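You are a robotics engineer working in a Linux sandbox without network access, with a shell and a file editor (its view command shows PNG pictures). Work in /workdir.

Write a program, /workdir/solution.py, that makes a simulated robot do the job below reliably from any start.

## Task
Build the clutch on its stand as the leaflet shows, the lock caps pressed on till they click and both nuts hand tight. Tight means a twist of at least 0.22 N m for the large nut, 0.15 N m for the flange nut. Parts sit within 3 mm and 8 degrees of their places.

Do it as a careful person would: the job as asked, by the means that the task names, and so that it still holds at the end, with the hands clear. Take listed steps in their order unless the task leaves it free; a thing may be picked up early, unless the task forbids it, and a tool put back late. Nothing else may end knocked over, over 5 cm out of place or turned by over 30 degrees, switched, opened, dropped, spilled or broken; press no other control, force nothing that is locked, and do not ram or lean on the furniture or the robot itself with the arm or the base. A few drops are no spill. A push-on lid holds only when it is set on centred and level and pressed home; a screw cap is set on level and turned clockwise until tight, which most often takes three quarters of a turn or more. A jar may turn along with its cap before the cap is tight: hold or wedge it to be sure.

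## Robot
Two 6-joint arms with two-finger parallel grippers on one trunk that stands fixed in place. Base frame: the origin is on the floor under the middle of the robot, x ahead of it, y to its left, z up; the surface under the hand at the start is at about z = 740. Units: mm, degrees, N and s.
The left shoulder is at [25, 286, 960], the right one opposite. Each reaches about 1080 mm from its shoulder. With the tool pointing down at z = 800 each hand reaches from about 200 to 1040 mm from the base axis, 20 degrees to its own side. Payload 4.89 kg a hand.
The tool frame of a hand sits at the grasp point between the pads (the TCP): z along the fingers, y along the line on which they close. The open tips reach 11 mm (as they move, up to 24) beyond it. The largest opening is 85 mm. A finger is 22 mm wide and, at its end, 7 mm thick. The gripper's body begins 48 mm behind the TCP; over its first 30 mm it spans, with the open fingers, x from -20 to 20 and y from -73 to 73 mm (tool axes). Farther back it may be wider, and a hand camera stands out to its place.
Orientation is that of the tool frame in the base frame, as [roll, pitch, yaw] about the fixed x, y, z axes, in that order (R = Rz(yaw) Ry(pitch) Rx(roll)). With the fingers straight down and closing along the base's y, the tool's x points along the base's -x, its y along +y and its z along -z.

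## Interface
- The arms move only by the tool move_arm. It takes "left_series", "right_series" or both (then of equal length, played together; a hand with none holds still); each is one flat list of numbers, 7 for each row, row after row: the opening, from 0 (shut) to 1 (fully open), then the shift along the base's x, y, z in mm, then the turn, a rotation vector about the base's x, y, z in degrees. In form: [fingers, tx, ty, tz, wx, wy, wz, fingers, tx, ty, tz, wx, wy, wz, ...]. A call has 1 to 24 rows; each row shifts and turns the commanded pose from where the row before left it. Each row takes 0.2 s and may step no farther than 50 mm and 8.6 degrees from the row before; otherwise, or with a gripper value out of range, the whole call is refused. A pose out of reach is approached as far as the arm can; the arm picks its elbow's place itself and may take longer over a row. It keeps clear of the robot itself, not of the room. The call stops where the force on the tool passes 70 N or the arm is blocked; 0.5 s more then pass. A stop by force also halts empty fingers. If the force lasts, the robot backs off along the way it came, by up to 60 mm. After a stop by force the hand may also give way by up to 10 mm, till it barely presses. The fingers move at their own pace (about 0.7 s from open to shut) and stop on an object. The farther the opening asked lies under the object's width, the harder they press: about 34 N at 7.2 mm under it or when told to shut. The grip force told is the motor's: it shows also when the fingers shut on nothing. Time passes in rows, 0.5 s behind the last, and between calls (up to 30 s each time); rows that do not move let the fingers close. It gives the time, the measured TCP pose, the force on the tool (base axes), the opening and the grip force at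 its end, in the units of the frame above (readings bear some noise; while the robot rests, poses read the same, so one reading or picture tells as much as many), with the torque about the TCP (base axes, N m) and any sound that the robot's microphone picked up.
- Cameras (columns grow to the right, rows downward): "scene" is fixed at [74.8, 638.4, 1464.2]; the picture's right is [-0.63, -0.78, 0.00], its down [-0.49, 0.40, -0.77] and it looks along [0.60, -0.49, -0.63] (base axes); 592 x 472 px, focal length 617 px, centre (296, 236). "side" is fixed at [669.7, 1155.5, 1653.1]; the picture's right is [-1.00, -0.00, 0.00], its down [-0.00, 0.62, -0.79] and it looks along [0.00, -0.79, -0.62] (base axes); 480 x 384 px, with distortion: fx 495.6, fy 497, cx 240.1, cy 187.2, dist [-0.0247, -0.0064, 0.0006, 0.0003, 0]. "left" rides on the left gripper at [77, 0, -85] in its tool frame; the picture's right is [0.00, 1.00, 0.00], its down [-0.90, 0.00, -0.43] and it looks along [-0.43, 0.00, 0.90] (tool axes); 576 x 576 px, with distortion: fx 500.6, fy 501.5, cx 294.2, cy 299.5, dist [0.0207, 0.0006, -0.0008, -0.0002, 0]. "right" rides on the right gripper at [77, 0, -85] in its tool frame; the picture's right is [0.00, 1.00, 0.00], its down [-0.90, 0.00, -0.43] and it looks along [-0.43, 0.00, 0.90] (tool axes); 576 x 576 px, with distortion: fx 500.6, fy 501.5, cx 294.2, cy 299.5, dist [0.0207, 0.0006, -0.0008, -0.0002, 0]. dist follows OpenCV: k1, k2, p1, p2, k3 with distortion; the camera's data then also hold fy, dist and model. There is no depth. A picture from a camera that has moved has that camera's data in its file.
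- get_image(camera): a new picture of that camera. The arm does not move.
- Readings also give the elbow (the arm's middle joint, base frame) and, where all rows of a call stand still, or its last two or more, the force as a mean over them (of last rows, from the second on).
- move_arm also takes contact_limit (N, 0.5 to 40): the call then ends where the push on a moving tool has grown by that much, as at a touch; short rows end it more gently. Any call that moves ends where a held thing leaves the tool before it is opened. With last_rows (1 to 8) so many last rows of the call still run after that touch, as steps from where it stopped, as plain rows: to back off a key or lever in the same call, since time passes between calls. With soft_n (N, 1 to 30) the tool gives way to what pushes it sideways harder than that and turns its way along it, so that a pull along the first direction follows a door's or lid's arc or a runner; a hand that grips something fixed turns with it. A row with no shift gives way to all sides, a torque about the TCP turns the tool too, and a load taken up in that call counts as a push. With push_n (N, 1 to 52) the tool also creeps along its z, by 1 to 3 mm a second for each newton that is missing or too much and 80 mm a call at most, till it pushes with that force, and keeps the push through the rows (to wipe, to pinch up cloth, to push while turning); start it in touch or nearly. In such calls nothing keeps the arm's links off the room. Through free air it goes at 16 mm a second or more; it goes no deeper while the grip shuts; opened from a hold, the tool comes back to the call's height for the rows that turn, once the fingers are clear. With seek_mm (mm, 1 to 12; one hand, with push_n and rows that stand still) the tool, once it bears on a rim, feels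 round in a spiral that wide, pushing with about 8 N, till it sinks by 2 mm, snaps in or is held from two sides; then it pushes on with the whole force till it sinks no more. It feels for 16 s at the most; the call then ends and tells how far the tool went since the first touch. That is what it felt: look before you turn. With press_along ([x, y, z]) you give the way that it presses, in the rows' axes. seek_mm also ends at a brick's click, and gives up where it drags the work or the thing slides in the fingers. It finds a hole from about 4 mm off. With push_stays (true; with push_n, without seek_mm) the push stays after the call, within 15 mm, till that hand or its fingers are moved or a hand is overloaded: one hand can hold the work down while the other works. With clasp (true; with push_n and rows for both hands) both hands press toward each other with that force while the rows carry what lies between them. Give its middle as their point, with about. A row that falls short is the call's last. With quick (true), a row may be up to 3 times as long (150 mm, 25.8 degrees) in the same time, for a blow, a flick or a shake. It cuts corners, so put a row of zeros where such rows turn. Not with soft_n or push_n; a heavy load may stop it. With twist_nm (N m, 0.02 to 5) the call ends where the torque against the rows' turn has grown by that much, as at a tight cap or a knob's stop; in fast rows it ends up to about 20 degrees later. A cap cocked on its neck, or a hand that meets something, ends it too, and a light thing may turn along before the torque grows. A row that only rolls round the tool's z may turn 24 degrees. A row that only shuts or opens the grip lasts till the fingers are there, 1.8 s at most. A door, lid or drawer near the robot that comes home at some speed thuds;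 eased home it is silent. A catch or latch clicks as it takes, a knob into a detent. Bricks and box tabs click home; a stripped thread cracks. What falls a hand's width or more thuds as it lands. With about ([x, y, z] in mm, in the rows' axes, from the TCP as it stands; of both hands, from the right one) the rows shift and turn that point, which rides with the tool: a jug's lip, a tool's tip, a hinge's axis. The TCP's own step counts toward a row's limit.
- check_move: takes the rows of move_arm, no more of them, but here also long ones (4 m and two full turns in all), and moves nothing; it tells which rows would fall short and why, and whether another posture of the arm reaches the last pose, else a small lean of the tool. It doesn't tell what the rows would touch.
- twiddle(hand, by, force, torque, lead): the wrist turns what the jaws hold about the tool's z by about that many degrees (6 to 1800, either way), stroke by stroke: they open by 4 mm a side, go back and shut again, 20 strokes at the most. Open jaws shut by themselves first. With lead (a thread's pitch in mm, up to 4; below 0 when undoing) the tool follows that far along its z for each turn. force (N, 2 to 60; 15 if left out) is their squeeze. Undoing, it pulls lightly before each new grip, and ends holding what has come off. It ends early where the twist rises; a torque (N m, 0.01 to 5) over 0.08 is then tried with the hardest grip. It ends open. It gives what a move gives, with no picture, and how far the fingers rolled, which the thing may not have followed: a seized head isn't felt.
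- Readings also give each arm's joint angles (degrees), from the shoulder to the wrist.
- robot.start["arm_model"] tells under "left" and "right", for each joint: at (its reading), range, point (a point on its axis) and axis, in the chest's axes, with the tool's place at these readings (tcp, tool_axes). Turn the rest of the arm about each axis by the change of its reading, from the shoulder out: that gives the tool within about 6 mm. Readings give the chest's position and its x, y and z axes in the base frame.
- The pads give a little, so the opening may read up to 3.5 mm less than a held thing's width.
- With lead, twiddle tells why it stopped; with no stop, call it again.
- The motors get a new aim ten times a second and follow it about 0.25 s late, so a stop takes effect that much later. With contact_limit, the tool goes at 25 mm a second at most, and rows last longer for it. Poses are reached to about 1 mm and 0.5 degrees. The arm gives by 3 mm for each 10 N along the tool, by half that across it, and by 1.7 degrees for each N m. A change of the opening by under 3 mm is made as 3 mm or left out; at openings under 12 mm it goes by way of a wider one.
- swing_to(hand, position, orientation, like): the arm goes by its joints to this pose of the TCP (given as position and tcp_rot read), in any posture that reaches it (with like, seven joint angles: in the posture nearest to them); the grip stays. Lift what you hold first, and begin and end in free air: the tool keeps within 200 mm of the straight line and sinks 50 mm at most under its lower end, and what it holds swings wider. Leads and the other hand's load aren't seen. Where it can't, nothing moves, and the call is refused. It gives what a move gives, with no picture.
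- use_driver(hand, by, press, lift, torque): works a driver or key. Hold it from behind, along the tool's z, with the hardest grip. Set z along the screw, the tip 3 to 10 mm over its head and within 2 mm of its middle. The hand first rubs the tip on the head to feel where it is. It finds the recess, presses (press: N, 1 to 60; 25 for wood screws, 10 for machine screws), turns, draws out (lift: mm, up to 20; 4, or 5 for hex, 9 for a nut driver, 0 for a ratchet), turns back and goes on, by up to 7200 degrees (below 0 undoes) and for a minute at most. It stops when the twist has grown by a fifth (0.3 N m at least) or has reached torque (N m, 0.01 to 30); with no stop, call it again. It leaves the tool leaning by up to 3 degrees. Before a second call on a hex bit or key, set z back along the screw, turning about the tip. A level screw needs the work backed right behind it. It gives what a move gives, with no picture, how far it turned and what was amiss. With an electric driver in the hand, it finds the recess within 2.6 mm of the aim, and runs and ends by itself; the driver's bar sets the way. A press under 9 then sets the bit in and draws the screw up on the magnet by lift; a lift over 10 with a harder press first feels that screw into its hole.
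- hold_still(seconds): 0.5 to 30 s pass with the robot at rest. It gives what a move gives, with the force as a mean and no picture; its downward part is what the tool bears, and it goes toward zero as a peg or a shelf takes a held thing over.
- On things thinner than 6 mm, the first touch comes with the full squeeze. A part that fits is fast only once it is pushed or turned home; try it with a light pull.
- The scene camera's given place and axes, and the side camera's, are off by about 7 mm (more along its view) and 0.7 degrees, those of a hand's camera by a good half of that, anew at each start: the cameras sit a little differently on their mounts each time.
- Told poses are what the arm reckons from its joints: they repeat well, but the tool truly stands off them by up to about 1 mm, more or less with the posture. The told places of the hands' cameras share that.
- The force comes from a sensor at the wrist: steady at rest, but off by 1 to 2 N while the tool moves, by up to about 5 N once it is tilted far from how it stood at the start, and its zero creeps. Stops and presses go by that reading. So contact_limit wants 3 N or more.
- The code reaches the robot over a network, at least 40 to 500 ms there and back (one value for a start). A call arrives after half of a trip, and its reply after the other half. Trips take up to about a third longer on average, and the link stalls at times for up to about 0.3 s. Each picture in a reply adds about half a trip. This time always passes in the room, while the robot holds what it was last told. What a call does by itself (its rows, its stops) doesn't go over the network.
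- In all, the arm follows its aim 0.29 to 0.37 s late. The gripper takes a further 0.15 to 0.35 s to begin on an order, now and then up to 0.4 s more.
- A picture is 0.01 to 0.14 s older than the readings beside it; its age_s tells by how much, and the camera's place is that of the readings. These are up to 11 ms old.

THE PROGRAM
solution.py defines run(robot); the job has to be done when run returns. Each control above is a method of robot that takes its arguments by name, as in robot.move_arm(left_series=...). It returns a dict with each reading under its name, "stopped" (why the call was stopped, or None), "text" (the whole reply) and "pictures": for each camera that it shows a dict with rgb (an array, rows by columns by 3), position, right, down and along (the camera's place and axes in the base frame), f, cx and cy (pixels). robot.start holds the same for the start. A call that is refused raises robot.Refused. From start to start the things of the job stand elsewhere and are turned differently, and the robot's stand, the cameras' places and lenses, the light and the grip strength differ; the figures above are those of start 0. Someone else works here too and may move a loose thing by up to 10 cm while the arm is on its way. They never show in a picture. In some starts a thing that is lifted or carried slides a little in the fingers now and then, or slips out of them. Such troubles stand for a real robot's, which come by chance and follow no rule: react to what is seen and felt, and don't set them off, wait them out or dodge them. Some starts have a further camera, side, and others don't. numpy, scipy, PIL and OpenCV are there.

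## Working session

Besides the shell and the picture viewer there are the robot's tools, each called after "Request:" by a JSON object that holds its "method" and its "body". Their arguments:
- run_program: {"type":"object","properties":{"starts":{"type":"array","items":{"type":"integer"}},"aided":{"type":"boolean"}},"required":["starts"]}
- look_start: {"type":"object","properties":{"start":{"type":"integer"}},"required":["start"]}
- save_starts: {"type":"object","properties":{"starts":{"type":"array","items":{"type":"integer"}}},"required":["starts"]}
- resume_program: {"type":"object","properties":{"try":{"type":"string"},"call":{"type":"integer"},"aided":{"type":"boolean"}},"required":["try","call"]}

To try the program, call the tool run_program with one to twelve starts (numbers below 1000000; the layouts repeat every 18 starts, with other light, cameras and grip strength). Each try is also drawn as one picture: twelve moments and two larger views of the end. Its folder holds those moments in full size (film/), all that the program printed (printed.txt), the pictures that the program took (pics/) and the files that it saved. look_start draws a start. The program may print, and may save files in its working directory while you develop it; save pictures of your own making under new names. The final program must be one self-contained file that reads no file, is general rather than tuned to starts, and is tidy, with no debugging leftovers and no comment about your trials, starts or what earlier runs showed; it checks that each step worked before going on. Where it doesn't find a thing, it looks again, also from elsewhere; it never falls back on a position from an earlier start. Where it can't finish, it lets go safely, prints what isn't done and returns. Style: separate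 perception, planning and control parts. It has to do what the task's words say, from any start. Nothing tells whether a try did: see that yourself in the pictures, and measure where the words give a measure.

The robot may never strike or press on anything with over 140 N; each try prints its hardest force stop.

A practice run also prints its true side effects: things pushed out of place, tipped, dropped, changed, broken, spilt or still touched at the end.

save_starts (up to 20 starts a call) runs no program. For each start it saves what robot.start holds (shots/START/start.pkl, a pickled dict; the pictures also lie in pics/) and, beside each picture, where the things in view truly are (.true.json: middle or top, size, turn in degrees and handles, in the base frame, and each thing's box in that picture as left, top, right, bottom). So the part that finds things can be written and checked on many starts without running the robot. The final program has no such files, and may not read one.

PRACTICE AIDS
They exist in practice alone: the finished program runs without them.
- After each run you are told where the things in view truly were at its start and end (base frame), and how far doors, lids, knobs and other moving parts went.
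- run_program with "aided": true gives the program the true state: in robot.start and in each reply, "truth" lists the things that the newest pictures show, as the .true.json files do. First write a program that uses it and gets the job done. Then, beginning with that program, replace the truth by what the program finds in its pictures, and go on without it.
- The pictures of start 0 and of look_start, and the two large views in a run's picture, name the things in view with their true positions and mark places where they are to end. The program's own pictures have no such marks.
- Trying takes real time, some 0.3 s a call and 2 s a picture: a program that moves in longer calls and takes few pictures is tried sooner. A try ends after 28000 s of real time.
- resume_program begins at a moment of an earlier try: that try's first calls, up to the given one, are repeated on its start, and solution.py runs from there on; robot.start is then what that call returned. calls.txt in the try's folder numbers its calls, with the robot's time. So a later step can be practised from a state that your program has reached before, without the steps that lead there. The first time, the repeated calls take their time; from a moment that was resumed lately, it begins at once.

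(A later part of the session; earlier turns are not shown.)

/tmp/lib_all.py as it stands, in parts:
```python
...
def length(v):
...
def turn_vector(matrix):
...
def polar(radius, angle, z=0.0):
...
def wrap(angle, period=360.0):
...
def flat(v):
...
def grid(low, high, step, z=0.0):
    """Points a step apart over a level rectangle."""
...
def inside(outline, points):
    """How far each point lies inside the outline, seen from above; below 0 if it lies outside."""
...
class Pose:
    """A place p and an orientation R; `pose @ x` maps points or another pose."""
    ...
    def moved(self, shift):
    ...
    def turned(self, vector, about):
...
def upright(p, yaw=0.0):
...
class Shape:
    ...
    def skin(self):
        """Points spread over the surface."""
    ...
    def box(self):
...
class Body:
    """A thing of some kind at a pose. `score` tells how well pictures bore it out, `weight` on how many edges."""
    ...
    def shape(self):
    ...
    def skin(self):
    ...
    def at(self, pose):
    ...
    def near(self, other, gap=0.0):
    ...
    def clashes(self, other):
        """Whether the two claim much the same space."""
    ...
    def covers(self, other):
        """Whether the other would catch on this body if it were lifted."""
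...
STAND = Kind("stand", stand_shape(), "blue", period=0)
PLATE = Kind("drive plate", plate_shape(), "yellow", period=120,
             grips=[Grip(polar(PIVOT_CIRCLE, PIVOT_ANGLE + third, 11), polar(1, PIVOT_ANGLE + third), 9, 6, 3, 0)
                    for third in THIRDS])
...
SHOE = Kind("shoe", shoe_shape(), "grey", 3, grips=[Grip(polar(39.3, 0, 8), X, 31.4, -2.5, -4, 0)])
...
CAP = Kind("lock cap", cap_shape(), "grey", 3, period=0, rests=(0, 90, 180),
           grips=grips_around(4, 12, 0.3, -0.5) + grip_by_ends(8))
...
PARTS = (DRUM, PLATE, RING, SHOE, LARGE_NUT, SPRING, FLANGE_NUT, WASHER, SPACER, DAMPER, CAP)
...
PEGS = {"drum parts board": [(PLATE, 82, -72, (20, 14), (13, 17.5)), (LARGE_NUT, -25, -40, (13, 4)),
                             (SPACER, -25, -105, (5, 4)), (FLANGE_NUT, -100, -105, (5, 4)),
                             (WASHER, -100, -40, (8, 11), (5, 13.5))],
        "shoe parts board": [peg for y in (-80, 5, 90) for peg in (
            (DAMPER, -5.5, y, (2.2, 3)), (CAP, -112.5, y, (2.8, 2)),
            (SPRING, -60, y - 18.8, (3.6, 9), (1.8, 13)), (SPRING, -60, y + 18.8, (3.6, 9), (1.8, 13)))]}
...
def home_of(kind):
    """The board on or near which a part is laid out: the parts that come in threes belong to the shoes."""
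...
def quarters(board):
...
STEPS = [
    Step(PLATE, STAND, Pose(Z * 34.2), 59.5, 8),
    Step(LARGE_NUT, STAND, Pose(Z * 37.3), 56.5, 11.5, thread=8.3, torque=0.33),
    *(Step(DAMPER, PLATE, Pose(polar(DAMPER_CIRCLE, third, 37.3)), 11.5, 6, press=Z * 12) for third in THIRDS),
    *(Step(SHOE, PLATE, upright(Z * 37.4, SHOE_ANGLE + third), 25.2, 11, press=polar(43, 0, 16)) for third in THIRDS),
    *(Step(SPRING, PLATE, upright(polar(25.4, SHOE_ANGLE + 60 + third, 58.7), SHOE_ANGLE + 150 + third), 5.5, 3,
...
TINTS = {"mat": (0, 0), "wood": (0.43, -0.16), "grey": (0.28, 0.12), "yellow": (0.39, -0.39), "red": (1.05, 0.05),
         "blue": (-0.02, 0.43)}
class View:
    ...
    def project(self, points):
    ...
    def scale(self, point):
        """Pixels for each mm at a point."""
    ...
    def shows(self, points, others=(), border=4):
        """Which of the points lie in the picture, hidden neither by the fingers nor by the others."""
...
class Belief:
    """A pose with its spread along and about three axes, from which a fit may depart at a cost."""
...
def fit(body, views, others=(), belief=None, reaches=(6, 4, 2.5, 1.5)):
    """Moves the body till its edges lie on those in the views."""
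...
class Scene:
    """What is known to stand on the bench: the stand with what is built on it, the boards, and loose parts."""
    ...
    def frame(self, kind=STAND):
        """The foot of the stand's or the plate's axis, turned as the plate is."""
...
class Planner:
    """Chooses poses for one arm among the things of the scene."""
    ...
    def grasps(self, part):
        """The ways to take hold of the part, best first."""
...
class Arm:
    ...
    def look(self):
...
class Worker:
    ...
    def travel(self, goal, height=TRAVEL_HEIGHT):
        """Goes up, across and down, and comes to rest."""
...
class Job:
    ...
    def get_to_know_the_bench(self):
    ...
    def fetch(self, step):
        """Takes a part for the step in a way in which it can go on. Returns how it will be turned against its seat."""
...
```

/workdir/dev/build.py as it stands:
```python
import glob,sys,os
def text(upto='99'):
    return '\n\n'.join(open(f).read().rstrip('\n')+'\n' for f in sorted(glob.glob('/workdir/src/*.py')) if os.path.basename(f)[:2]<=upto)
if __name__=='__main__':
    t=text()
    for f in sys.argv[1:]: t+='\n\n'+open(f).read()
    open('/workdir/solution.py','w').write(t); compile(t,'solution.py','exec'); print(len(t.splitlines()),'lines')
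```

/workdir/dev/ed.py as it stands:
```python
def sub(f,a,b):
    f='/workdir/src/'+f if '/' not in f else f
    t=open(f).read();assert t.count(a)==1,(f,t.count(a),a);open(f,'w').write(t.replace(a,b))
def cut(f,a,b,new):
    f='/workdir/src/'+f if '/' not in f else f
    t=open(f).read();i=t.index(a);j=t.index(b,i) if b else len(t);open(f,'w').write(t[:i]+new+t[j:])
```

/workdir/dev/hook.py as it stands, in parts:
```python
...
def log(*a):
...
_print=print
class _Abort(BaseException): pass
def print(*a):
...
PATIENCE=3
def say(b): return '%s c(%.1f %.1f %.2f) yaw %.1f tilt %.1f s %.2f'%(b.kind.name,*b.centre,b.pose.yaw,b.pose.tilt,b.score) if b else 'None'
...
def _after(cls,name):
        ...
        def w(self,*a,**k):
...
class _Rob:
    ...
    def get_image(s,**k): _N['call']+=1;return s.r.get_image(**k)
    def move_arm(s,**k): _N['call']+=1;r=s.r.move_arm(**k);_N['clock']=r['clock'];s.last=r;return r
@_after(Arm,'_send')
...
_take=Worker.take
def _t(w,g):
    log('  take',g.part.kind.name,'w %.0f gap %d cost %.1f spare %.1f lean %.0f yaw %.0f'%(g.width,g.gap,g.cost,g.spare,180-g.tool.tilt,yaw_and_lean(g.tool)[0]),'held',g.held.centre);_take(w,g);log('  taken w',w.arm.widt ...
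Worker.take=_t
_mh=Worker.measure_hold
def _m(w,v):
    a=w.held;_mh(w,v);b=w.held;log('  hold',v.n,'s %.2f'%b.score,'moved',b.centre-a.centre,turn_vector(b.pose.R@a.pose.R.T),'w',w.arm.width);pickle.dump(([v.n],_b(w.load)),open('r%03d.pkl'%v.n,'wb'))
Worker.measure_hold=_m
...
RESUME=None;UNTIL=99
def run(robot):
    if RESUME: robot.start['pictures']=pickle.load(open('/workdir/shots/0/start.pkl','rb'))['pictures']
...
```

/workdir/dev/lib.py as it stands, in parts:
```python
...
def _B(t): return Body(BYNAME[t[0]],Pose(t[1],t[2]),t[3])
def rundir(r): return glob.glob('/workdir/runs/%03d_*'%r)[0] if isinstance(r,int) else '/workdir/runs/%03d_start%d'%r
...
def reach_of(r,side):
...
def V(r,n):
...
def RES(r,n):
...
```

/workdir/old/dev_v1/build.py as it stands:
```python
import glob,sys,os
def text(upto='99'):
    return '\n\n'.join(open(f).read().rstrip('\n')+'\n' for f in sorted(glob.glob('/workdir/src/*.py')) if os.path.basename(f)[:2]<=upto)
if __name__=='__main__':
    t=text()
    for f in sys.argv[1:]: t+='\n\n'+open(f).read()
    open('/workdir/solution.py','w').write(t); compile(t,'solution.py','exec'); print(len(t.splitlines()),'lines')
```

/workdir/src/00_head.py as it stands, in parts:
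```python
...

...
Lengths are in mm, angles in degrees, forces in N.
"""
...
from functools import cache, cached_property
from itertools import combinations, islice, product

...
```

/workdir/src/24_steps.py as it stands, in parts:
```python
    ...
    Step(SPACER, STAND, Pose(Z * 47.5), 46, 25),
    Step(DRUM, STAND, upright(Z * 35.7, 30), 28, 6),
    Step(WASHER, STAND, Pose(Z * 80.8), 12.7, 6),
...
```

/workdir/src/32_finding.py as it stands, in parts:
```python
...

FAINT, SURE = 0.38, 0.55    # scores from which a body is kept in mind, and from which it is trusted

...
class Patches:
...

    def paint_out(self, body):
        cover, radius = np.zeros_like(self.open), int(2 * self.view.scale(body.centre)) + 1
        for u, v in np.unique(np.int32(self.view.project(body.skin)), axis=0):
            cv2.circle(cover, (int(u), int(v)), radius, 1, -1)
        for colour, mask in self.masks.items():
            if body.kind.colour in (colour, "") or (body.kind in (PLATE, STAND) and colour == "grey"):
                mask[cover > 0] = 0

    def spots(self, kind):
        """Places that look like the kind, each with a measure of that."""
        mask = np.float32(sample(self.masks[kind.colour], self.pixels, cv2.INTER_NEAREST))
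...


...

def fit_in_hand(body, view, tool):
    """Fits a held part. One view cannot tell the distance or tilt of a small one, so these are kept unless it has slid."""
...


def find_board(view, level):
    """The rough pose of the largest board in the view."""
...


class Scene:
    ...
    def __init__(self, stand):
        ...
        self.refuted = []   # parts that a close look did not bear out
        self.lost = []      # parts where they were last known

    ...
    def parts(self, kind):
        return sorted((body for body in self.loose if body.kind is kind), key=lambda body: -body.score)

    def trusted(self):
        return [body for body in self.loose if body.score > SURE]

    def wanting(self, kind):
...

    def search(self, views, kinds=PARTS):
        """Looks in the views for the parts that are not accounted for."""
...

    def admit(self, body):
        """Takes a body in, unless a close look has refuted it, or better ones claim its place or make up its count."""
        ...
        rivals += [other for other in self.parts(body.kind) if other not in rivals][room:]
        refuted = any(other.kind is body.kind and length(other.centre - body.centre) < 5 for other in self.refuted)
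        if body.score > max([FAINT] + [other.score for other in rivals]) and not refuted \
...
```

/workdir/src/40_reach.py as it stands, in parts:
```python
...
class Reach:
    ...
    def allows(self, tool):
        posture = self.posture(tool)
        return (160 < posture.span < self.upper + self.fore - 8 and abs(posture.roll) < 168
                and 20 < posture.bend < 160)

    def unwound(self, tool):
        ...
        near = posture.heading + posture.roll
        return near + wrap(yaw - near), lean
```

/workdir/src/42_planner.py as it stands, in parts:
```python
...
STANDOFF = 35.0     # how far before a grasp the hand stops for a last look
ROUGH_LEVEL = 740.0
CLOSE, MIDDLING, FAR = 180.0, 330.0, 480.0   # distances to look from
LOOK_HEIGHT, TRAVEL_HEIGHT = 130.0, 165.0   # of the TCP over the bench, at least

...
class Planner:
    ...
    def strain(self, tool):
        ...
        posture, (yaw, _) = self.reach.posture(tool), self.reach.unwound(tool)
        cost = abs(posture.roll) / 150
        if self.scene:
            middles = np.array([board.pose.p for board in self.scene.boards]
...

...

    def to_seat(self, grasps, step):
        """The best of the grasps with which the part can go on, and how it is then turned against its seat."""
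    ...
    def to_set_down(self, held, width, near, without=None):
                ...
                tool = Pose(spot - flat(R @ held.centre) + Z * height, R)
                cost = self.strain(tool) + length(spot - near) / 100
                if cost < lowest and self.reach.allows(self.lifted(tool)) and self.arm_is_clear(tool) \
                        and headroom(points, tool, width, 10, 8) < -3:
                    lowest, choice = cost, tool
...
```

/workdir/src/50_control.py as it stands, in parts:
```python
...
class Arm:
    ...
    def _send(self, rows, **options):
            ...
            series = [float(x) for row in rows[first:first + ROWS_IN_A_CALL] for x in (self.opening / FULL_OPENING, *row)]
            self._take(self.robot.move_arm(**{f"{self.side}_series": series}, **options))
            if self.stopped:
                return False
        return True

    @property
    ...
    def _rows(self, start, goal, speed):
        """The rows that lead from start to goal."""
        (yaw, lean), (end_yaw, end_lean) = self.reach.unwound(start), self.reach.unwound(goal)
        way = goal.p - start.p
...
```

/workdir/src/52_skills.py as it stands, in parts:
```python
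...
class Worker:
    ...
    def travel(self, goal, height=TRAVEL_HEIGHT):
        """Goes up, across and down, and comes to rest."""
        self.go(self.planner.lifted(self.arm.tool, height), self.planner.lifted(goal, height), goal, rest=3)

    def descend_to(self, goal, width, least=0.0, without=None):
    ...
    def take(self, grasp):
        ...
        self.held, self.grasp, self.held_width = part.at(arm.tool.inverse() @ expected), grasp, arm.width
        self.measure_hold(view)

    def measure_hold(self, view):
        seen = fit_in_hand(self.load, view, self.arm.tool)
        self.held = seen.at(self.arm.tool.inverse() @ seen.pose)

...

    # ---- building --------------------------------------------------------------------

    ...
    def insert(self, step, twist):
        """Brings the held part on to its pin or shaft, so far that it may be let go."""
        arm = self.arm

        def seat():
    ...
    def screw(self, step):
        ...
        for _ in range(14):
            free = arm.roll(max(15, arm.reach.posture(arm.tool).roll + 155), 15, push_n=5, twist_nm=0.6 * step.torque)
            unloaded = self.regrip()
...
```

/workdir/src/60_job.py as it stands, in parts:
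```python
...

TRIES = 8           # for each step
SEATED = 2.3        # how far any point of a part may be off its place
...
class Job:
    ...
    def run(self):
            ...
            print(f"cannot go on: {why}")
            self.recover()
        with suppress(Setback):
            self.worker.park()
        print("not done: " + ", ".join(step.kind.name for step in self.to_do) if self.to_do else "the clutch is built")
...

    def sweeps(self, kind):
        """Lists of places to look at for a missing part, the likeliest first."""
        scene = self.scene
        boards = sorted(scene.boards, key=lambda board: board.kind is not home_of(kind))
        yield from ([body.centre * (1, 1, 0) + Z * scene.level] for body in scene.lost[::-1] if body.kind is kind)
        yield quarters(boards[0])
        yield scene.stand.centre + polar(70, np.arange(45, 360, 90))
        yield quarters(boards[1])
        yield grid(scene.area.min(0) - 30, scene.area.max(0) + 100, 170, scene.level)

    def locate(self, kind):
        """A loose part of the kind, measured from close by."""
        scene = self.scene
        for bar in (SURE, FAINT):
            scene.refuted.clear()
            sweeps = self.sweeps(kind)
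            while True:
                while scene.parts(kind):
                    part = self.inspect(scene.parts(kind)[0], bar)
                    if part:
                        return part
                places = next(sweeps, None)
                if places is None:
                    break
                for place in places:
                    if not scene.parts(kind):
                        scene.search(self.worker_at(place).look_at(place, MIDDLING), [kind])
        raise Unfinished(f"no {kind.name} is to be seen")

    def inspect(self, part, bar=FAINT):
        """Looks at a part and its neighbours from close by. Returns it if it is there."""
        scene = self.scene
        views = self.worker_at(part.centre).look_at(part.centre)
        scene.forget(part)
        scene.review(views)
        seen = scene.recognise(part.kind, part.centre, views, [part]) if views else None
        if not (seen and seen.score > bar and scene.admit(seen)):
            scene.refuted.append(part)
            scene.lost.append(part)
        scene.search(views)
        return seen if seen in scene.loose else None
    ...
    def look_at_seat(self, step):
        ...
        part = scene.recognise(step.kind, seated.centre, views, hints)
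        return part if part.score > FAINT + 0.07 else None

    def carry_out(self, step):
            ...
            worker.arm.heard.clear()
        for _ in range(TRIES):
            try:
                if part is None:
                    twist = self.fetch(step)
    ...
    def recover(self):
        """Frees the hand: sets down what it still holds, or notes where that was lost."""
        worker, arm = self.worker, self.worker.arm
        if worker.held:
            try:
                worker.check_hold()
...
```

View /tmp/a.png

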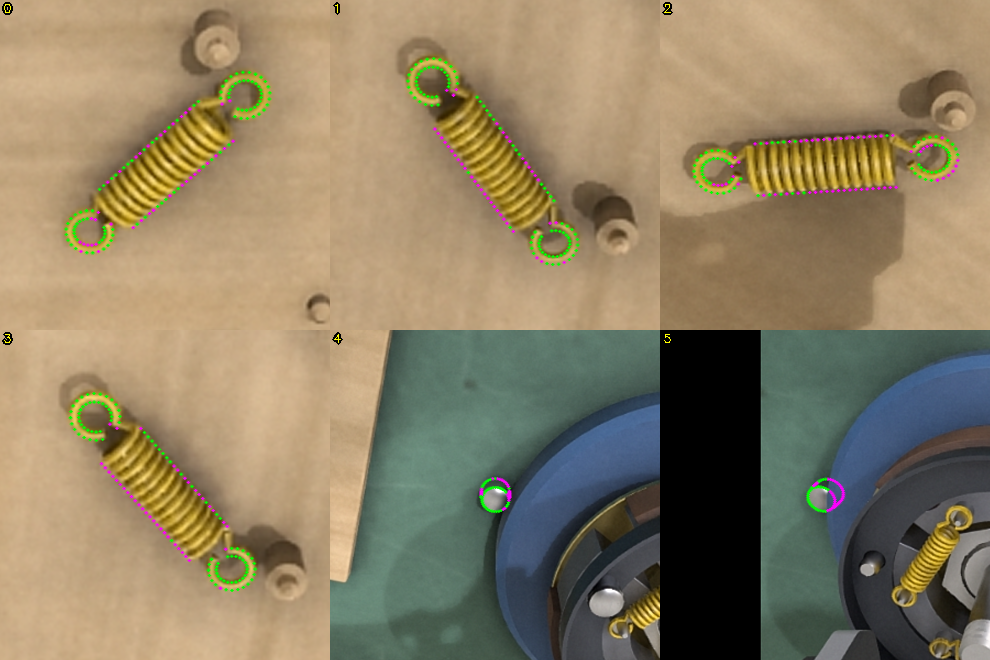

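```bash
cd /workdir/dev; cat > /tmp/e.py <<'E'
from ed import *
# ---- reach / control
sub('40_reach.py','''        return near + wrap(yaw - near), lean
''','''        return near + wrap(yaw - near), lean

    def path(self, start, goal, stride, twist=np.inf):
        """Evenly spaced poses from start to goal, less than a stride and a twist apart."""
        (yaw, lean), (end_yaw, end_lean) = self.unwound(start), self.unwound(goal)
        count = int(max(length(goal.p - start.p) / stride, (abs(end_yaw - yaw) + length(end_lean - lean)) / twist)) + 1
        return [Pose(start.p + share * (goal.p - start.p),
                     hand_turn(yaw + share * (end_yaw - yaw), lean + share * (end_lean - lean)))
                for share in np.linspace(0, 1, count + 1)]
''')
cut('50_control.py','        (yaw, lean), (end_yaw','    def move','''        poses = self.reach.path(start, goal, speed * ROW_SECONDS, 8.1)
        return [np.r_[after.p - before.p, turn_vector(after.R @ before.R.T)] for before, after in zip(poses, poses[1:])]

''')
sub('50_control.py','''            self._take(self.robot.move_arm(**{f"{self.side}_series": series}, **options))
''','''            try:
                self._take(self.robot.move_arm(**{f"{self.side}_series": series}, **options))
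            except self.robot.Refused as why:
                self.stopped = f"refused: {why}"
''')
# ---- planner
sub('42_planner.py','''    def to_seat(self''','''    def route(self, start, goal, held):
        """Poses on the way to the goal that carry a held part low, but clear of all that is near."""
        if min(start.tilt, goal.tilt) < 155:
            return [self.lifted(start), self.lifted(goal)]
        poses, skins = self.reach.path(start, goal, 30), np.vstack([body.skin for body in self.scene.bodies()])
        radius = max(70, length(held.skin).max() + 15)
        hang = max(28, *(-(held.skin @ tool.R[2]).min() for tool in poses))
        tops = [skins[length(flat(skins - tool.p)) < radius, 2].max(initial=self.level + TALLEST_PART) for tool in poses]
        return [tool.moved(Z * max(0, top + 10 + hang - tool.p[2])) for tool, top in zip(poses, ndimage.maximum_filter(tops, 3))]

    def to_seat(self''')
sub('42_planner.py','ROUGH_LEVEL = 740.0\n','ROUGH_LEVEL = 740.0\nTALLEST_PART = 53.0     # over the bench, as it lies on its board\n')
sub('42_planner.py','''                cost = self.strain(tool) + length(spot - near) / 100
''','''                cost = self.strain(tool) + length(spot - near) / 100
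                cost += 0.3 * (abs(self.reach.posture(tool).roll) < 25)     # so that it can be taken either way round
''')
# ---- skills
sub('52_skills.py','''        self.go(self.planner.lifted(self.arm.tool, height), self.planner.lifted(goal, height), goal, rest=3)
''','''        start, planner = self.arm.tool, self.planner
        way = planner.route(start, goal, self.held) if self.held else [planner.lifted(tool, height) for tool in (start, goal)]
        self.go(*way, goal, rest=3)
''')
sub('52_skills.py','''    def measure_hold(self, view):
        seen = fit_in_hand(self.load, view, self.arm.tool)
''','''    def measure_hold(self, view, carried=False):
        seen = fit_in_hand(self.load, view, self.arm.tool, carried)
''')
sub('52_skills.py','''            self.measure_hold(view)
            self.scene.track''','''            self.measure_hold(view, carried=True)
            self.scene.track''')
sub('52_skills.py','''            free = arm.roll(max(15, arm.reach.posture(arm.tool).roll + 155), 15, push_n''','''            stroke, pace = max(15, arm.reach.posture(arm.tool).roll + 155), 15 if self.height_over(step) > 2.5 else 8
            free = arm.roll(stroke, pace, push_n''')
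cut('52_skills.py','        arm = self.arm\n        for _ in range(40)',None,'''        twists = [0.0]
        for _ in range(50):
            self.arm.roll(1.0, 1.0, rest=2)
            twists.append(self.arm.torque[2] - unloaded)
            if min(twists[-1], np.mean(twists[-2:])) >= torque:
                print(f"  tight at {twists[-1]:.2f} N m")
                return True
        return False
''')
sub('24_steps.py','upright(Z * 35.7, 30)','upright(Z * 35.7, 37)')
# ---- finding
cut('32_finding.py','def fit_in_hand','def find_board','''def fit_in_hand(body, view, tool, carried):
    """Fits a held part. One view tells little of a small one's distance and tilt, so these are kept unless it has slid."""
    large = body.shape.radius > 30
    reaches = (10, 6, 4, 2.5, 1.5) if large else (4, 2.5, 1.5)
    kept = Belief(body.pose, (1.5, 0.3, 1 if large else 0.01), (2, 2, 2) if large else (0.01, 0.01, 2), tool.R)
    seen = fit(body, [view], (), kept, reaches)
    if carried:
        guesses = [body.pose.turned(tool.R[:, 1] * pitch, tool @ (Z * 20)).moved(-Z * sunk)
                   for sunk in (0, 2, 4, 7) for pitch in (0, -10, 10)]
        loose = Belief(body.pose, (1, 0.3, 5), (4, 10, 4) if large else (0.01, 2, 2), tool.R)
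        slid = max((fit(body.at(guess), [view], (), loose, reaches) for guess in guesses), key=lambda fitted: fitted.score)
        if slid.score > seen.score + (0.1 if length(seen.centre - body.centre) < 0.8 else -0.03):
            seen = slid
    return seen if seen.score > 0.3 else body


''')
cut('32_finding.py','    def paint_out','    def spots','''    def paint_out(self, body):
        steel = body.shape.skin[:, 2] > {STAND: 21.5, PLATE: 3.5}.get(body.kind, np.inf)
        for points, colour in ((body.skin, body.kind.colour), (body.skin[steel], "grey")):
            cover, radius = np.zeros_like(self.open), int(2 * self.view.scale(body.centre)) + 1
            for u, v in np.unique(np.int32(self.view.project(points)), axis=0):
                cv2.circle(cover, (int(u), int(v)), radius, 1, -1)
            for name in [colour] if colour else TINTS:
                self.masks[name][cover > 0] = 0

''')
sub('32_finding.py','''        return sorted((body for body in self.loose if body.kind is kind), key=lambda body: -body.score)
''','''        return sorted((body for body in self.loose if body.kind is kind), key=lambda body: -body.score)

    def on_the_stand(self, point):
        return length(flat(point - self.stand.centre)) < 80
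''')
cut('32_finding.py','    def search(self','    def admit','''    def search(self, views, kinds=PARTS, bar=FAINT):
        """Looks in the views for the parts that are not accounted for. Returns all that might be one."""
        kinds = [kind for kind in kinds if self.wanting(kind)]
        maps = [Patches(view, self.level + 15, self.built + self.trusted()) for view in views if kinds]
        area, leads = self.area, []
        for kind in kinds:
            height = np.ptp(kind.shape.box[:, 2]) / 2
            spots = [(likeness + min(0, inside(area, [point])[0] + 40) / 300, point, patches.view)
                     for patches in maps for likeness, point in patches.spots(kind)]
            spots += [(0.5, board.pose @ (x, y, 9 + top + height), view) for board in self.boards for view in views
                      for owner, x, y, (_, top), *_ in PEGS[board.kind.name] if owner is kind and kind.count == 1]
            tried, found = [], []
            for likeness, point, view in sorted(spots, key=lambda spot: -spot[0]):
                enough = sum(body.score > SURE for body in found + self.parts(kind)) >= kind.count
                if likeness < 0.1 or len(tried) >= (kind.count if enough else 4 * kind.count) + 2:
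                    break
                centre = self.landing(view, point, height)
                if view.shows(centre[None])[0] and all(length(centre - p) > 0.6 * kind.shape.radius for p in tried):
                    tried.append(centre)
                    seeing = [view] + [v for v in views if v is not view and v.shows(centre[None])[0]]
                    found.append(self.recognise(kind, centre, seeing))
                    found[-1].score *= min(1.0, 0.8 + 0.5 * likeness)
            for body in sorted((body for body in found if body.score > bar), key=lambda body: -body.score):
                leads.append(body)
                if self.admit(body) and body.score > SURE and kind.shape.radius > 20:
                    for patches in maps:
                        patches.paint_out(body)
        return leads

    def comb_clutch(self, views, kind):
        """Looks for a part on the clutch by its edges alone, since its colour may not stand out there."""
        points = grid(self.stand.centre - 55, self.stand.centre + 55, 5.5 + 0.45 * kind.shape.radius)
        points = points[length(flat(points - self.stand.centre)) < 55]
        points[:, 2] = np.median(self.ground(points[:, None] + polar(5, np.arange(0, 360, 72))), 1)
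        found = []
        for centre in points + Z * np.ptp(kind.shape.box[:, 2]) / 2:
            seeing = [view for view in views if view.shows(centre[None], self.built)[0]]
            found += [self.recognise(kind, centre, seeing)] if seeing else []
        leads = sorted((body for body in found if body.score > FAINT), key=lambda body: -body.evidence)[:3]
        any(map(self.admit, leads))
        return leads

    def is_refuted(self, body):
        return any(other.kind is body.kind and length(other.centre - body.centre) < 8 for other in self.refuted)

''')
cut('32_finding.py','        refuted = any(other.kind',None,'''        if body.score > max([SURE if self.is_refuted(body) else FAINT] + [other.score for other in rivals]) \\
                and not any(member.clashes(body) for member in self.built):
            self.forget(*rivals)
            self.loose.append(body)
        return body in self.loose
''')
sub('32_finding.py','FAINT, SURE = 0.38, 0.55    # scores from which a body is kept in mind, and from which it is trusted','FAINT, LIKELY, SURE = 0.38, 0.46, 0.55  # scores from which a body is kept in mind, believed in, and trusted')
sub('32_finding.py','        self.lost = []      # parts where they were last known','        self.lost = []      # parts that have fallen or were moved, where they were last known')
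# ---- job
cut('60_job.py','    def sweeps','    # ---- building','''    def sweeps(self, kind):
        """Lists of places to look at for a missing part, the likeliest first."""
        scene = self.scene
        boards = sorted(scene.boards, key=lambda board: board.kind is not home_of(kind))
        clutch = [scene.stand.centre, *scene.stand.pose.p + polar(100, np.arange(45, 360, 90))]
        for body in [body for body in scene.lost[::-1] if body.kind is kind][:2]:
            yield [flat(body.centre) + Z * scene.level] + (clutch if length(body.centre - scene.stand.centre) < 150 else [])
        yield quarters(boards[0])
        yield clutch
        yield quarters(boards[1])
        low, high = scene.area.min(0), scene.area.max(0)
        for y in np.linspace(low[1] - 40, high[1] + 40, 7)[::1 if boards[0].centre[1] < boards[1].centre[1] else -1]:
            yield [np.array([x, y, scene.level]) for x in np.linspace(low[0], high[0] + 100, 4)]

    def look_for(self, kind, places):
        """Looks at one place after another till a further part of the kind shows. Returns all that might be one."""
        scene, leads = self.scene, []
        for place in places:
            if scene.wanting(kind) and not any(body in scene.trusted() for body in leads):
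                clutch = length(place - scene.stand.centre) < 5
                views = self.worker_at(place).look_at(place, CLOSE if clutch else MIDDLING)
                leads += scene.search(views, [kind])
                if clutch and scene.wanting(kind):
                    leads += scene.comb_clutch(views, kind)
        return leads

    def locate(self, kind):
        """A loose part of the kind, measured from close by; first of all one that has fallen on to the stand."""
        scene, leads = self.scene, []
        scene.refuted.clear()
        for places in chain([[]], self.sweeps(kind)):
            leads += self.look_for(kind, places)
            for _ in range(3):
                choice = scene.parts(kind) or [body for body in leads if not scene.is_refuted(body)]
                part = choice and self.inspect(max(choice, key=lambda body: body.score + scene.on_the_stand(body.centre)),
                                               SURE if kind.colour == "grey" else LIKELY)
                if part:
                    return part
        for body in sorted(scene.refuted, key=lambda body: -body.score)[:2]:
            scene.refuted.clear()
            part = body.score > FAINT and self.inspect(body)
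            if part:
                return part
        raise Unfinished(f"no {kind.name} is to be seen")

    def inspect(self, part, bar=FAINT):
        """Looks at a part and its neighbours from close by. Returns it if it is there."""
        scene = self.scene
        views = self.worker_at(part.centre).look_at(part.centre)
        scene.forget(part)
        scene.review(views)
        seen = scene.recognise(part.kind, part.centre, views, [part]) if views else Body(part.kind, part.pose)
        if not (seen.score > bar and scene.admit(seen)):
            scene.refuted += [Body(part.kind, part.pose), seen]
            scene.lost += [part] if part.score > SURE else []
        scene.search(views, bar=0.5)
        return seen if seen in scene.loose else None

''')
sub('60_job.py','part.score > FAINT + 0.07','part.score > LIKELY')
sub('60_job.py','TRIES = 8 ','TRIES = 7 ')
sub('60_job.py','''        for _ in range(TRIES):
            try:''','''        for _ in range(TRIES):
            fallen = None
            try:''')
sub('60_job.py','''                self.recover()
            part = self.look_at_seat(step)
''','''                fallen = self.recover()
            part = self.look_at_seat(step)
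            if fallen and not part:
                self.look_for(fallen.kind, next(self.sweeps(fallen.kind)))
''')
sub('60_job.py','''        """Frees the hand: sets down what it still holds, or notes where that was lost."""
''','''        """Frees the hand and sets down what it still holds. Returns the part if that was lost instead."""
''')
cut('60_job.py','''        if worker.held:
            self.scene.lost''','def run(robot)','''        fallen = worker.held and worker.load
        if fallen:
            self.scene.lost.append(fallen)
            arm.grip(worker.grasp.width + RELEASE_GAP)
            worker.held = None
        arm.shift(-arm.tool.axis * 25, speed=25)
        return fallen


''')
sub('/workdir/dev/hook.py','''def _m(w,v):
    a=w.held;_mh(w,v);''','''def _m(w,v,**k):
    a=w.held;_mh(w,v,**k);''')
sub('/workdir/dev/hook.py',"_take(w,g);log('  taken w',w.arm.width)","_take(w,g)\n@_after(Arm,'grip')\ndef _(a,r,o):\n    if sys._getframe(2).f_code.co_name=='take': log('  grip %.1f -> %.1f'%(o,a.width),a.tool.p,a.force)")
E
PYTHONPATH=. python3 /tmp/e.py; grep itertools ../src/00_head.py; sed -i 's/from itertools import /from itertools import chain, /' ../src/00_head.py; cat t_plan.py; python3 -c "
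import pickle;print(pickle.load(open('/workdir/shots/0/start.pkl','rb'))['arm_model']['left']['range'])"
```

```text
from itertools import combinations, islice, product
from lib import *
def setup(s):
    d=pickle.load(open(f'/workdir/data/scene{s}.pkl','rb'));sc=Scene(Body(STAND,Pose(d['stand'])))
    sc.boards=[Body(BYNAME[n],Pose(p,R)) for n,p,R in d['boards'].values()];sc.loose=[Body(BYNAME[n],Pose(p,R),x) for n,p,R,x in d['loose']]
    st=pickle.load(open(f'/workdir/shots/{s}/start.pkl','rb'))
    return sc,{k:Planner(Reach(st['arm_model'][k],Pose(st['chest position'],np.array(st['chest axes']).T)),sc) for k in('left','right')}
if __name__=='__main__':
  for s in map(int,sys.argv[1:]):
    sc,P=setup(s);out=[];T=time.time()
    for step in STEPS:
        ps=sc.parts(step.kind);t0=time.time()
        if ps:
            b=ps[0];pl=P['left' if b.centre[1]>sc.stand.pose.p[1] else 'right'];G=list(pl.grasps(b));c=pl.to_seat(G,step);n=b.kind.name.split()[-1][:4]
            if c:
                g,tw=c
                if g.cost>2.5 or time.time()-t0>4 or len(sys.argv)==2: out.append('%s c%.1f lean%d gap%d x%.0f w%d %.0fs'%(n,g.cost,180-g.tool.tilt,g.gap,g.held.centre[0],g.width,time.time()-t0))
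            elif G:
                g=min(G,key=lambda g:g.cost+pl.righting(g.held,g.width)[0]);r=pl.righting(g.held,g.width);t=pl.to_set_down(g.held,g.width,b.centre,b)
                out.append('%s t%d RIGHT c%.1f lean%d pitch%d -> %s %.0fs'%(n,b.pose.tilt,g.cost,180-g.tool.tilt,r[1],t and 't%d yaw%d'%((t@g.held.pose).tilt,yaw_and_lean(t)[0]),time.time()-t0))
            else: out.append('%s t%d NONE'%(n,b.pose.tilt))
            cov=[o.kind.name for o in sc.loose if o is not b and o.covers(b)]
            if cov: out.append(n+' under '+str(cov))
            sc.forget(b)
        sc.built.append(Body(step.kind,sc.frame(step.host)@step.seat))
    print(s,'%.0fs'%(time.time()-T),'; '.join(out),flush=True)
[[-170.0, 170.0], [-95.0, 112.0], [0.0, 0.0], [2.0, 164.0], [-66.0, 273.0], [-170.0, 170.0], [-175.0, 175.0]]
```

```bash
cd /workdir/dev; cat > /tmp/e.py <<'E'
from ed import *
sub('40_reach.py','abs(posture.roll) < 168','abs(posture.roll) < 173')
sub('42_planner.py','''        cost = abs(posture.roll) / 150
''','''        cost = abs(posture.roll) / 150 if abs(posture.roll) < 169 else np.inf
''')
E
PYTHONPATH=. python3 /tmp/e.py
cat > t_hold.py <<'E'
from lib import *
import re
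def holds(R):
    L=[int(m.group(1)) for m in re.finditer(r'hold (\d+) s.*\n.*track',open(rundir(R)+'/log.txt').read())]
    return L
rng=np.random.default_rng(0)
for R in eval(sys.argv[1]):
  for n in holds(R):
    (v,),b,_=RES(R,n);t0=time.time()
    a=fit_in_hand(v.load,v,v.tool,True);out='%-8s %.2f %.1fs none: %.1f |'%(b.kind.name[-8:],b.score,time.time()-t0,length(a.centre-b.centre))
    for dz,dx,p in((1.5,0,0),(3,0,0),(6,0,0),(3,0,8),(0,2,0),(2,-2,0)):
        g=b.at(b.pose.turned(v.tool.R[:,1]*p,v.tool@(Z*20)).moved(Z*dz+v.tool.R[:,0]*dx));a=fit_in_hand(g,v,v.tool,True)
        d=(a.pose.p-b.pose.p)@v.tool.R;out+=' %4.1f %4.1f %3.0f |'%(d[0],d[2],(turn_vector(a.pose.R@b.pose.R.T)@v.tool.R)[1])
    print(out)
E
export OMP_NUM_THREADS=1; python3 t_hold.py "[(24,3)]" > /tmp/o1 & python3 t_hold.py "[(24,7),(24,14)]" | awk -F'none: ' '$2+0>0.05' ; wait; cat /tmp/o1
```

```text
ing ring 0.63 0.5s none: 1.0 | -0.6  0.7  -1 | -0.6  0.7  -1 | -0.6  0.7  -1 | -0.4  0.5  -1 |  0.5 -0.5   1 | -1.2  1.3  -2 |
ing ring 0.75 0.6s none: 0.4 | -0.2  0.3  -0 | -0.2  0.3  -0 | -0.1  0.2  -0 | -0.1  0.2  -0 | -0.2  1.2   0 | -0.4  0.6  -0 |
ve plate 0.59 0.6s none: 0.0 | -0.1  0.8   2 | -0.1  0.8   2 | -0.1  0.8   2 | -0.4  0.2   1 | -0.0  0.7   2 | -0.5  0.3   1 |
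arge nut 0.82 0.3s none: 0.0 | -0.2  0.3  -1 | -0.2  0.3  -1 | -0.2  0.2  -1 |  0.3 -0.3  -1 |  0.2 -0.1  -1 | -0.5  0.6  -2 |
damper   0.60 0.3s none: 0.0 | -0.2  0.3   0 | -0.2  0.3   0 | -0.1  0.1   0 |  0.5  0.4   8 |  1.0 -1.2   0 | -1.3  1.7   0 |
damper   0.64 0.3s none: 0.0 | -0.2  0.3   1 | -0.1  0.2   1 |  0.0  0.1   1 |  0.7  0.3   7 |  1.2 -1.4   1 | -1.5  2.0   0 |
damper   0.63 0.3s none: 0.0 | -0.2  0.3   0 | -0.1  0.2   0 | -0.0  0.1   0 |  0.7  0.1   6 |  1.2 -1.5   1 | -1.3  1.8   0 |
shoe     0.76 0.5s none: 0.0 |  0.0  0.0   0 |  0.0  0.0   0 |  0.0  0.0   0 |  0.1  0.0   0 |  0.3 -0.3   0 | -0.2  0.4  -0 |
shoe     0.81 0.5s none: 0.0 | -0.0  0.0  -0 | -0.0  0.0  -0 | -0.0  0.0  -0 |  0.0 -0.0   0 |  0.3 -0.5   0 | -0.3  0.3  -0 |
shoe     0.75 0.6s none: 0.0 |  0.1 -0.0   0 |  0.0  0.0   0 |  0.0  0.1   0 |  0.1 -0.0   0 |  0.4 -0.4   0 | -0.2  0.3  -0 |
spring   0.54 0.3s none: 0.0 | -0.5  0.6   1 | -0.3  0.4   1 | -0.2  0.3   1 | -0.2  0.2   9 |  1.8 -1.4  -0 | -1.1  1.5   0 |
spring   0.57 0.3s none: 0.0 | -0.5  0.7  -1 | -0.5  0.6  -1 | -0.5  0.6  -1 | -0.2  0.2   7 |  1.4 -1.5  -0 | -1.1  1.4  -1 |
spring   0.63 0.3s none: 0.0 | -0.3  0.4  -1 | -0.3  0.4  -1 | -0.3  0.3  -1 | -0.2  0.3   6 |  1.3 -1.3  -0 | -0.8  1.0  -1 |
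ing ring 0.67 0.5s none: 0.4 | -0.3  0.3  -0 | -0.2  0.3  -0 | -0.2  0.3  -0 | -0.1  0.2  -0 |  0.1 -0.1   0 | -0.5  0.6  -1 |
lock cap 0.59 0.2s none: 0.0 | -0.2  0.3  -0 | -0.2  0.3  -0 | -0.1  0.2  -0 |  0.8 -0.5   8 |  1.1 -1.5   0 | -1.4  1.8  -1 |
lock cap 0.64 0.2s none: 0.0 | -0.1  0.0  -1 | -0.0 -0.0  -1 |  0.1 -0.2  -1 |  0.8 -0.5   8 |  1.6  0.0   0 | -1.2  1.6  -1 |
lock cap 0.61 0.2s none: 0.0 | -0.1  0.0  -1 |  0.0 -0.1  -1 |  0.1 -0.2  -1 |  1.0 -0.7   8 |  1.6 -0.0   0 | -1.3  1.6  -1 |
spacer   0.66 0.3s none: 0.0 | -0.6  0.4  -1 | -0.6  0.5  -1 | -0.5  0.4  -1 |  1.5 -1.2   2 |  1.9  0.0   5 | -1.5  1.4  -1 |
drum     0.77 0.6s none: 0.0 | -0.0 -0.0  -0 |  0.0 -0.0  -0 |  0.0 -0.0  -0 |  0.0 -0.0   0 |  0.0 -0.0   0 | -0.0  0.0  -0 |
washer   0.73 0.3s none: 0.0 | -0.4  0.4  -1 | -0.4  0.4  -1 | -0.3  0.3  -1 |  1.2 -1.6   1 |  1.8 -1.8  -3 | -1.4  1.6  -3 |
ange nut 0.78 0.3s none: 0.0 | -0.4  0.3  -1 | -0.4  0.3  -1 | -0.3  0.3  -1 |  0.4 -0.2   2 |  2.5 -2.5   1 | -2.8  2.7  -3 |
```

```bash
cd /workdir/dev; cat > t1.py <<'E'
from lib import *
R=(24,14)
vs=[V(R,436),V(R,438)];sc=vs[0].scene;t=time.time()
print([say(b) for b in sc.search(vs,[CAP])],time.time()-t)
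sc=V(R,436).scene;t=time.time();print([say(b) for b in sc.comb_clutch(vs,CAP)],time.time()-t)
vs=[V(R,490),V(R,492)];sc=vs[0].scene;t=time.time();print([say(b) for b in sc.comb_clutch(vs,CAP)],time.time()-t)
vs=[V(R,290),V(R,292)];sc=vs[0].scene;t=time.time();print([say(b) for b in sc.comb_clutch(vs,SHOE)],time.time()-t)
v=V(R,430);P=Planner(reach_of(R,'right'),v.scene);t=time.time()
print([p.p.round() for p in P.route(v.tool,V(R,452).tool,_B(v.d['held']))],time.time()-t)
E
sed -i 's/^from lib import \*/from lib import *\nfrom lib import _B/' t1.py; OMP_NUM_THREADS=1 python3 t1.py
cat > hard.py <<'E'
_frozen=[]
_parts=Scene.parts
Scene.parts=lambda s,k:[b for b in _parts(s,k) if sys._getframe(1).f_code.co_name!='locate' or not any(k is kk and length(b.centre-p)<8 for kk,p in _frozen)]
_ts=Planner.to_seat
def _virtual(p,G,step):
    sc=p.scene;real=sc.built;sc.built=list(real)
    for s in STEPS[:STEPS.index(step)]: sc.built.append(Body(s.kind,sc.frame(s.host)@s.seat))
    try: return _ts(p,G,step)
    finally: sc.built=real
Planner.to_seat=_virtual
def _hard(j):
    j.get_to_know_the_bench();sc=j.scene;todo=[];seen=[]
    for step in STEPS:
        b=[b for b in _parts(sc,step.kind) if b not in seen]
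        if not b: log('MISSING',step.kind.name);todo.append(step);continue
        b=b[0];seen.append(b);p=j.workers['left' if b.centre[1]>sc.stand.centre[1] else 'right'].planner;c=p.to_seat(p.grasps(b),step)
        if c and c[0].cost<2.6 and c[0].tool.tilt>160 and c[0].held.pose.tilt>165 and b.score>.45 and not any(o.covers(b) for o in sc.loose if o not in seen): _frozen.append((b.kind,b.centre))
        else: todo.append(step);log('HARD',say(b),c and c[0].cost)
    for step in todo:
        log('STEP',step.kind.name);_N['bad']=0
        try:
          while True:
            try:
                j.fetch(step);w=j.worker;w.travel(w.arm.tool.moved(Z*40));w.measure_hold(w.arm.look(),carried=True);_print('ok',step.kind.name,'%.2f'%w.held.score)
                j.recover();_frozen.append((step.kind,sc.loose[-1].centre));break
            except Setback as why:
                print(why);f=j.recover()
                if f: j.look_for(f.kind,next(j.sweeps(f.kind)))
        except (_Abort,Unfinished): _print('FAILED',step.kind.name);j.recover()
Job.run=_hard;PATIENCE=5
E
python3 build.py hook.py hard.py
```

```text
['lock cap c(797.79 -85.76 743.55) yaw 132.7 tilt 1.0 s 0.69', 'lock cap c(1006.07 -44.33 743.79) yaw -175.8 tilt 179.6 s 0.46'] 2.0478930473327637
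['lock cap c(799.27 -3.16 838.81) yaw 162.7 tilt 15.9 s 0.67', 'lock cap c(807.23 -8.25 835.62) yaw -121.9 tilt 0.0 s 0.61', 'lock cap c(768.46 -33.29 765.20) yaw 29.8 tilt 87.8 s 0.70'] 66.13075375556946
['lock cap c(798.82 -47.45 801.00) yaw -154.8 tilt 0.0 s 0.79', 'lock cap c(798.82 -47.45 801.00) yaw -156.9 tilt 0.0 s 0.79', 'lock cap c(798.82 -47.45 801.01) yaw -151.9 tilt 0.0 s 0.78'] 65.76874446868896
['shoe c(827.60 24.67 790.58) yaw 56.3 tilt 0.0 s 0.84', 'shoe c(827.60 24.67 790.58) yaw 56.3 tilt 0.0 s 0.84', 'shoe c(837.58 15.44 790.10) yaw 34.2 tilt 0.0 s 0.39'] 10.263311862945557
2208 lines
Traceback (most recent call last):
  File "/workdir/dev/t1.py", line 10, in <module>
    print([p.p.round() for p in P.route(v.tool,V(R,452).tool,_B(v.d['held']))],time.time()-t)
                                                             ~~^^^^^^^^^^^^^
  File "/workdir/dev/lib.py", line 27, in _B
    def _B(t): return Body(BYNAME[t[0]],Pose(t[1],t[2]),t[3])
                                  ~^^^
TypeError: 'NoneType' object is not subscriptable
```

```bash
cd /workdir/dev; cat > /tmp/e.py <<'E'
from ed import *
sub('32_finding.py','''        leads = sorted((body for body in found if body.score > FAINT), key=lambda body: -body.evidence)[:3]
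        any(map(self.admit, leads))
        return leads
''','''        for body in sorted(found, key=lambda body: -body.evidence):
            plain = any(view.shows(body.pose @ body.shape.core, self.built).mean() > 0.7 for view in views)
            if plain and body.centre[2] < self.level + 85 and self.admit(body):
                return [body]
        return []
''')
E
PYTHONPATH=. python3 /tmp/e.py; sed -i '/490/d;/290/d;s/_B(v.d/_B(V(R,452).d/' t1.py;  OMP_NUM_THREADS=1 python3 t1.py; python3 build.py hook.py hard.py
```

```text
['lock cap c(797.79 -85.76 743.55) yaw 132.7 tilt 1.0 s 0.69', 'lock cap c(1006.07 -44.33 743.79) yaw -175.8 tilt 179.6 s 0.46'] 1.5455999374389648
['lock cap c(782.57 -27.31 803.68) yaw 50.3 tilt 90.0 s 0.44'] 70.25118708610535
[array([ 844., -409.,  831.]), array([ 839., -380.,  831.]), array([ 834., -351.,  831.]), array([ 830., -322.,  831.]), array([ 825., -294.,  831.]), array([ 821., -265.,  831.]), array([ 816., -236.,  831.]), array([ 811., -207.,  831.]), array([ 807., -179.,  831.]), array([ 802., -150.,  843.]), array([ 798., -121.,  843.]), array([793., -92., 872.]), array([788., -63., 872.]), array([784., -35., 872.]), array([779.,  -6., 872.]), array([775.,  23., 872.])] 0.06592583656311035
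2210 lines
```

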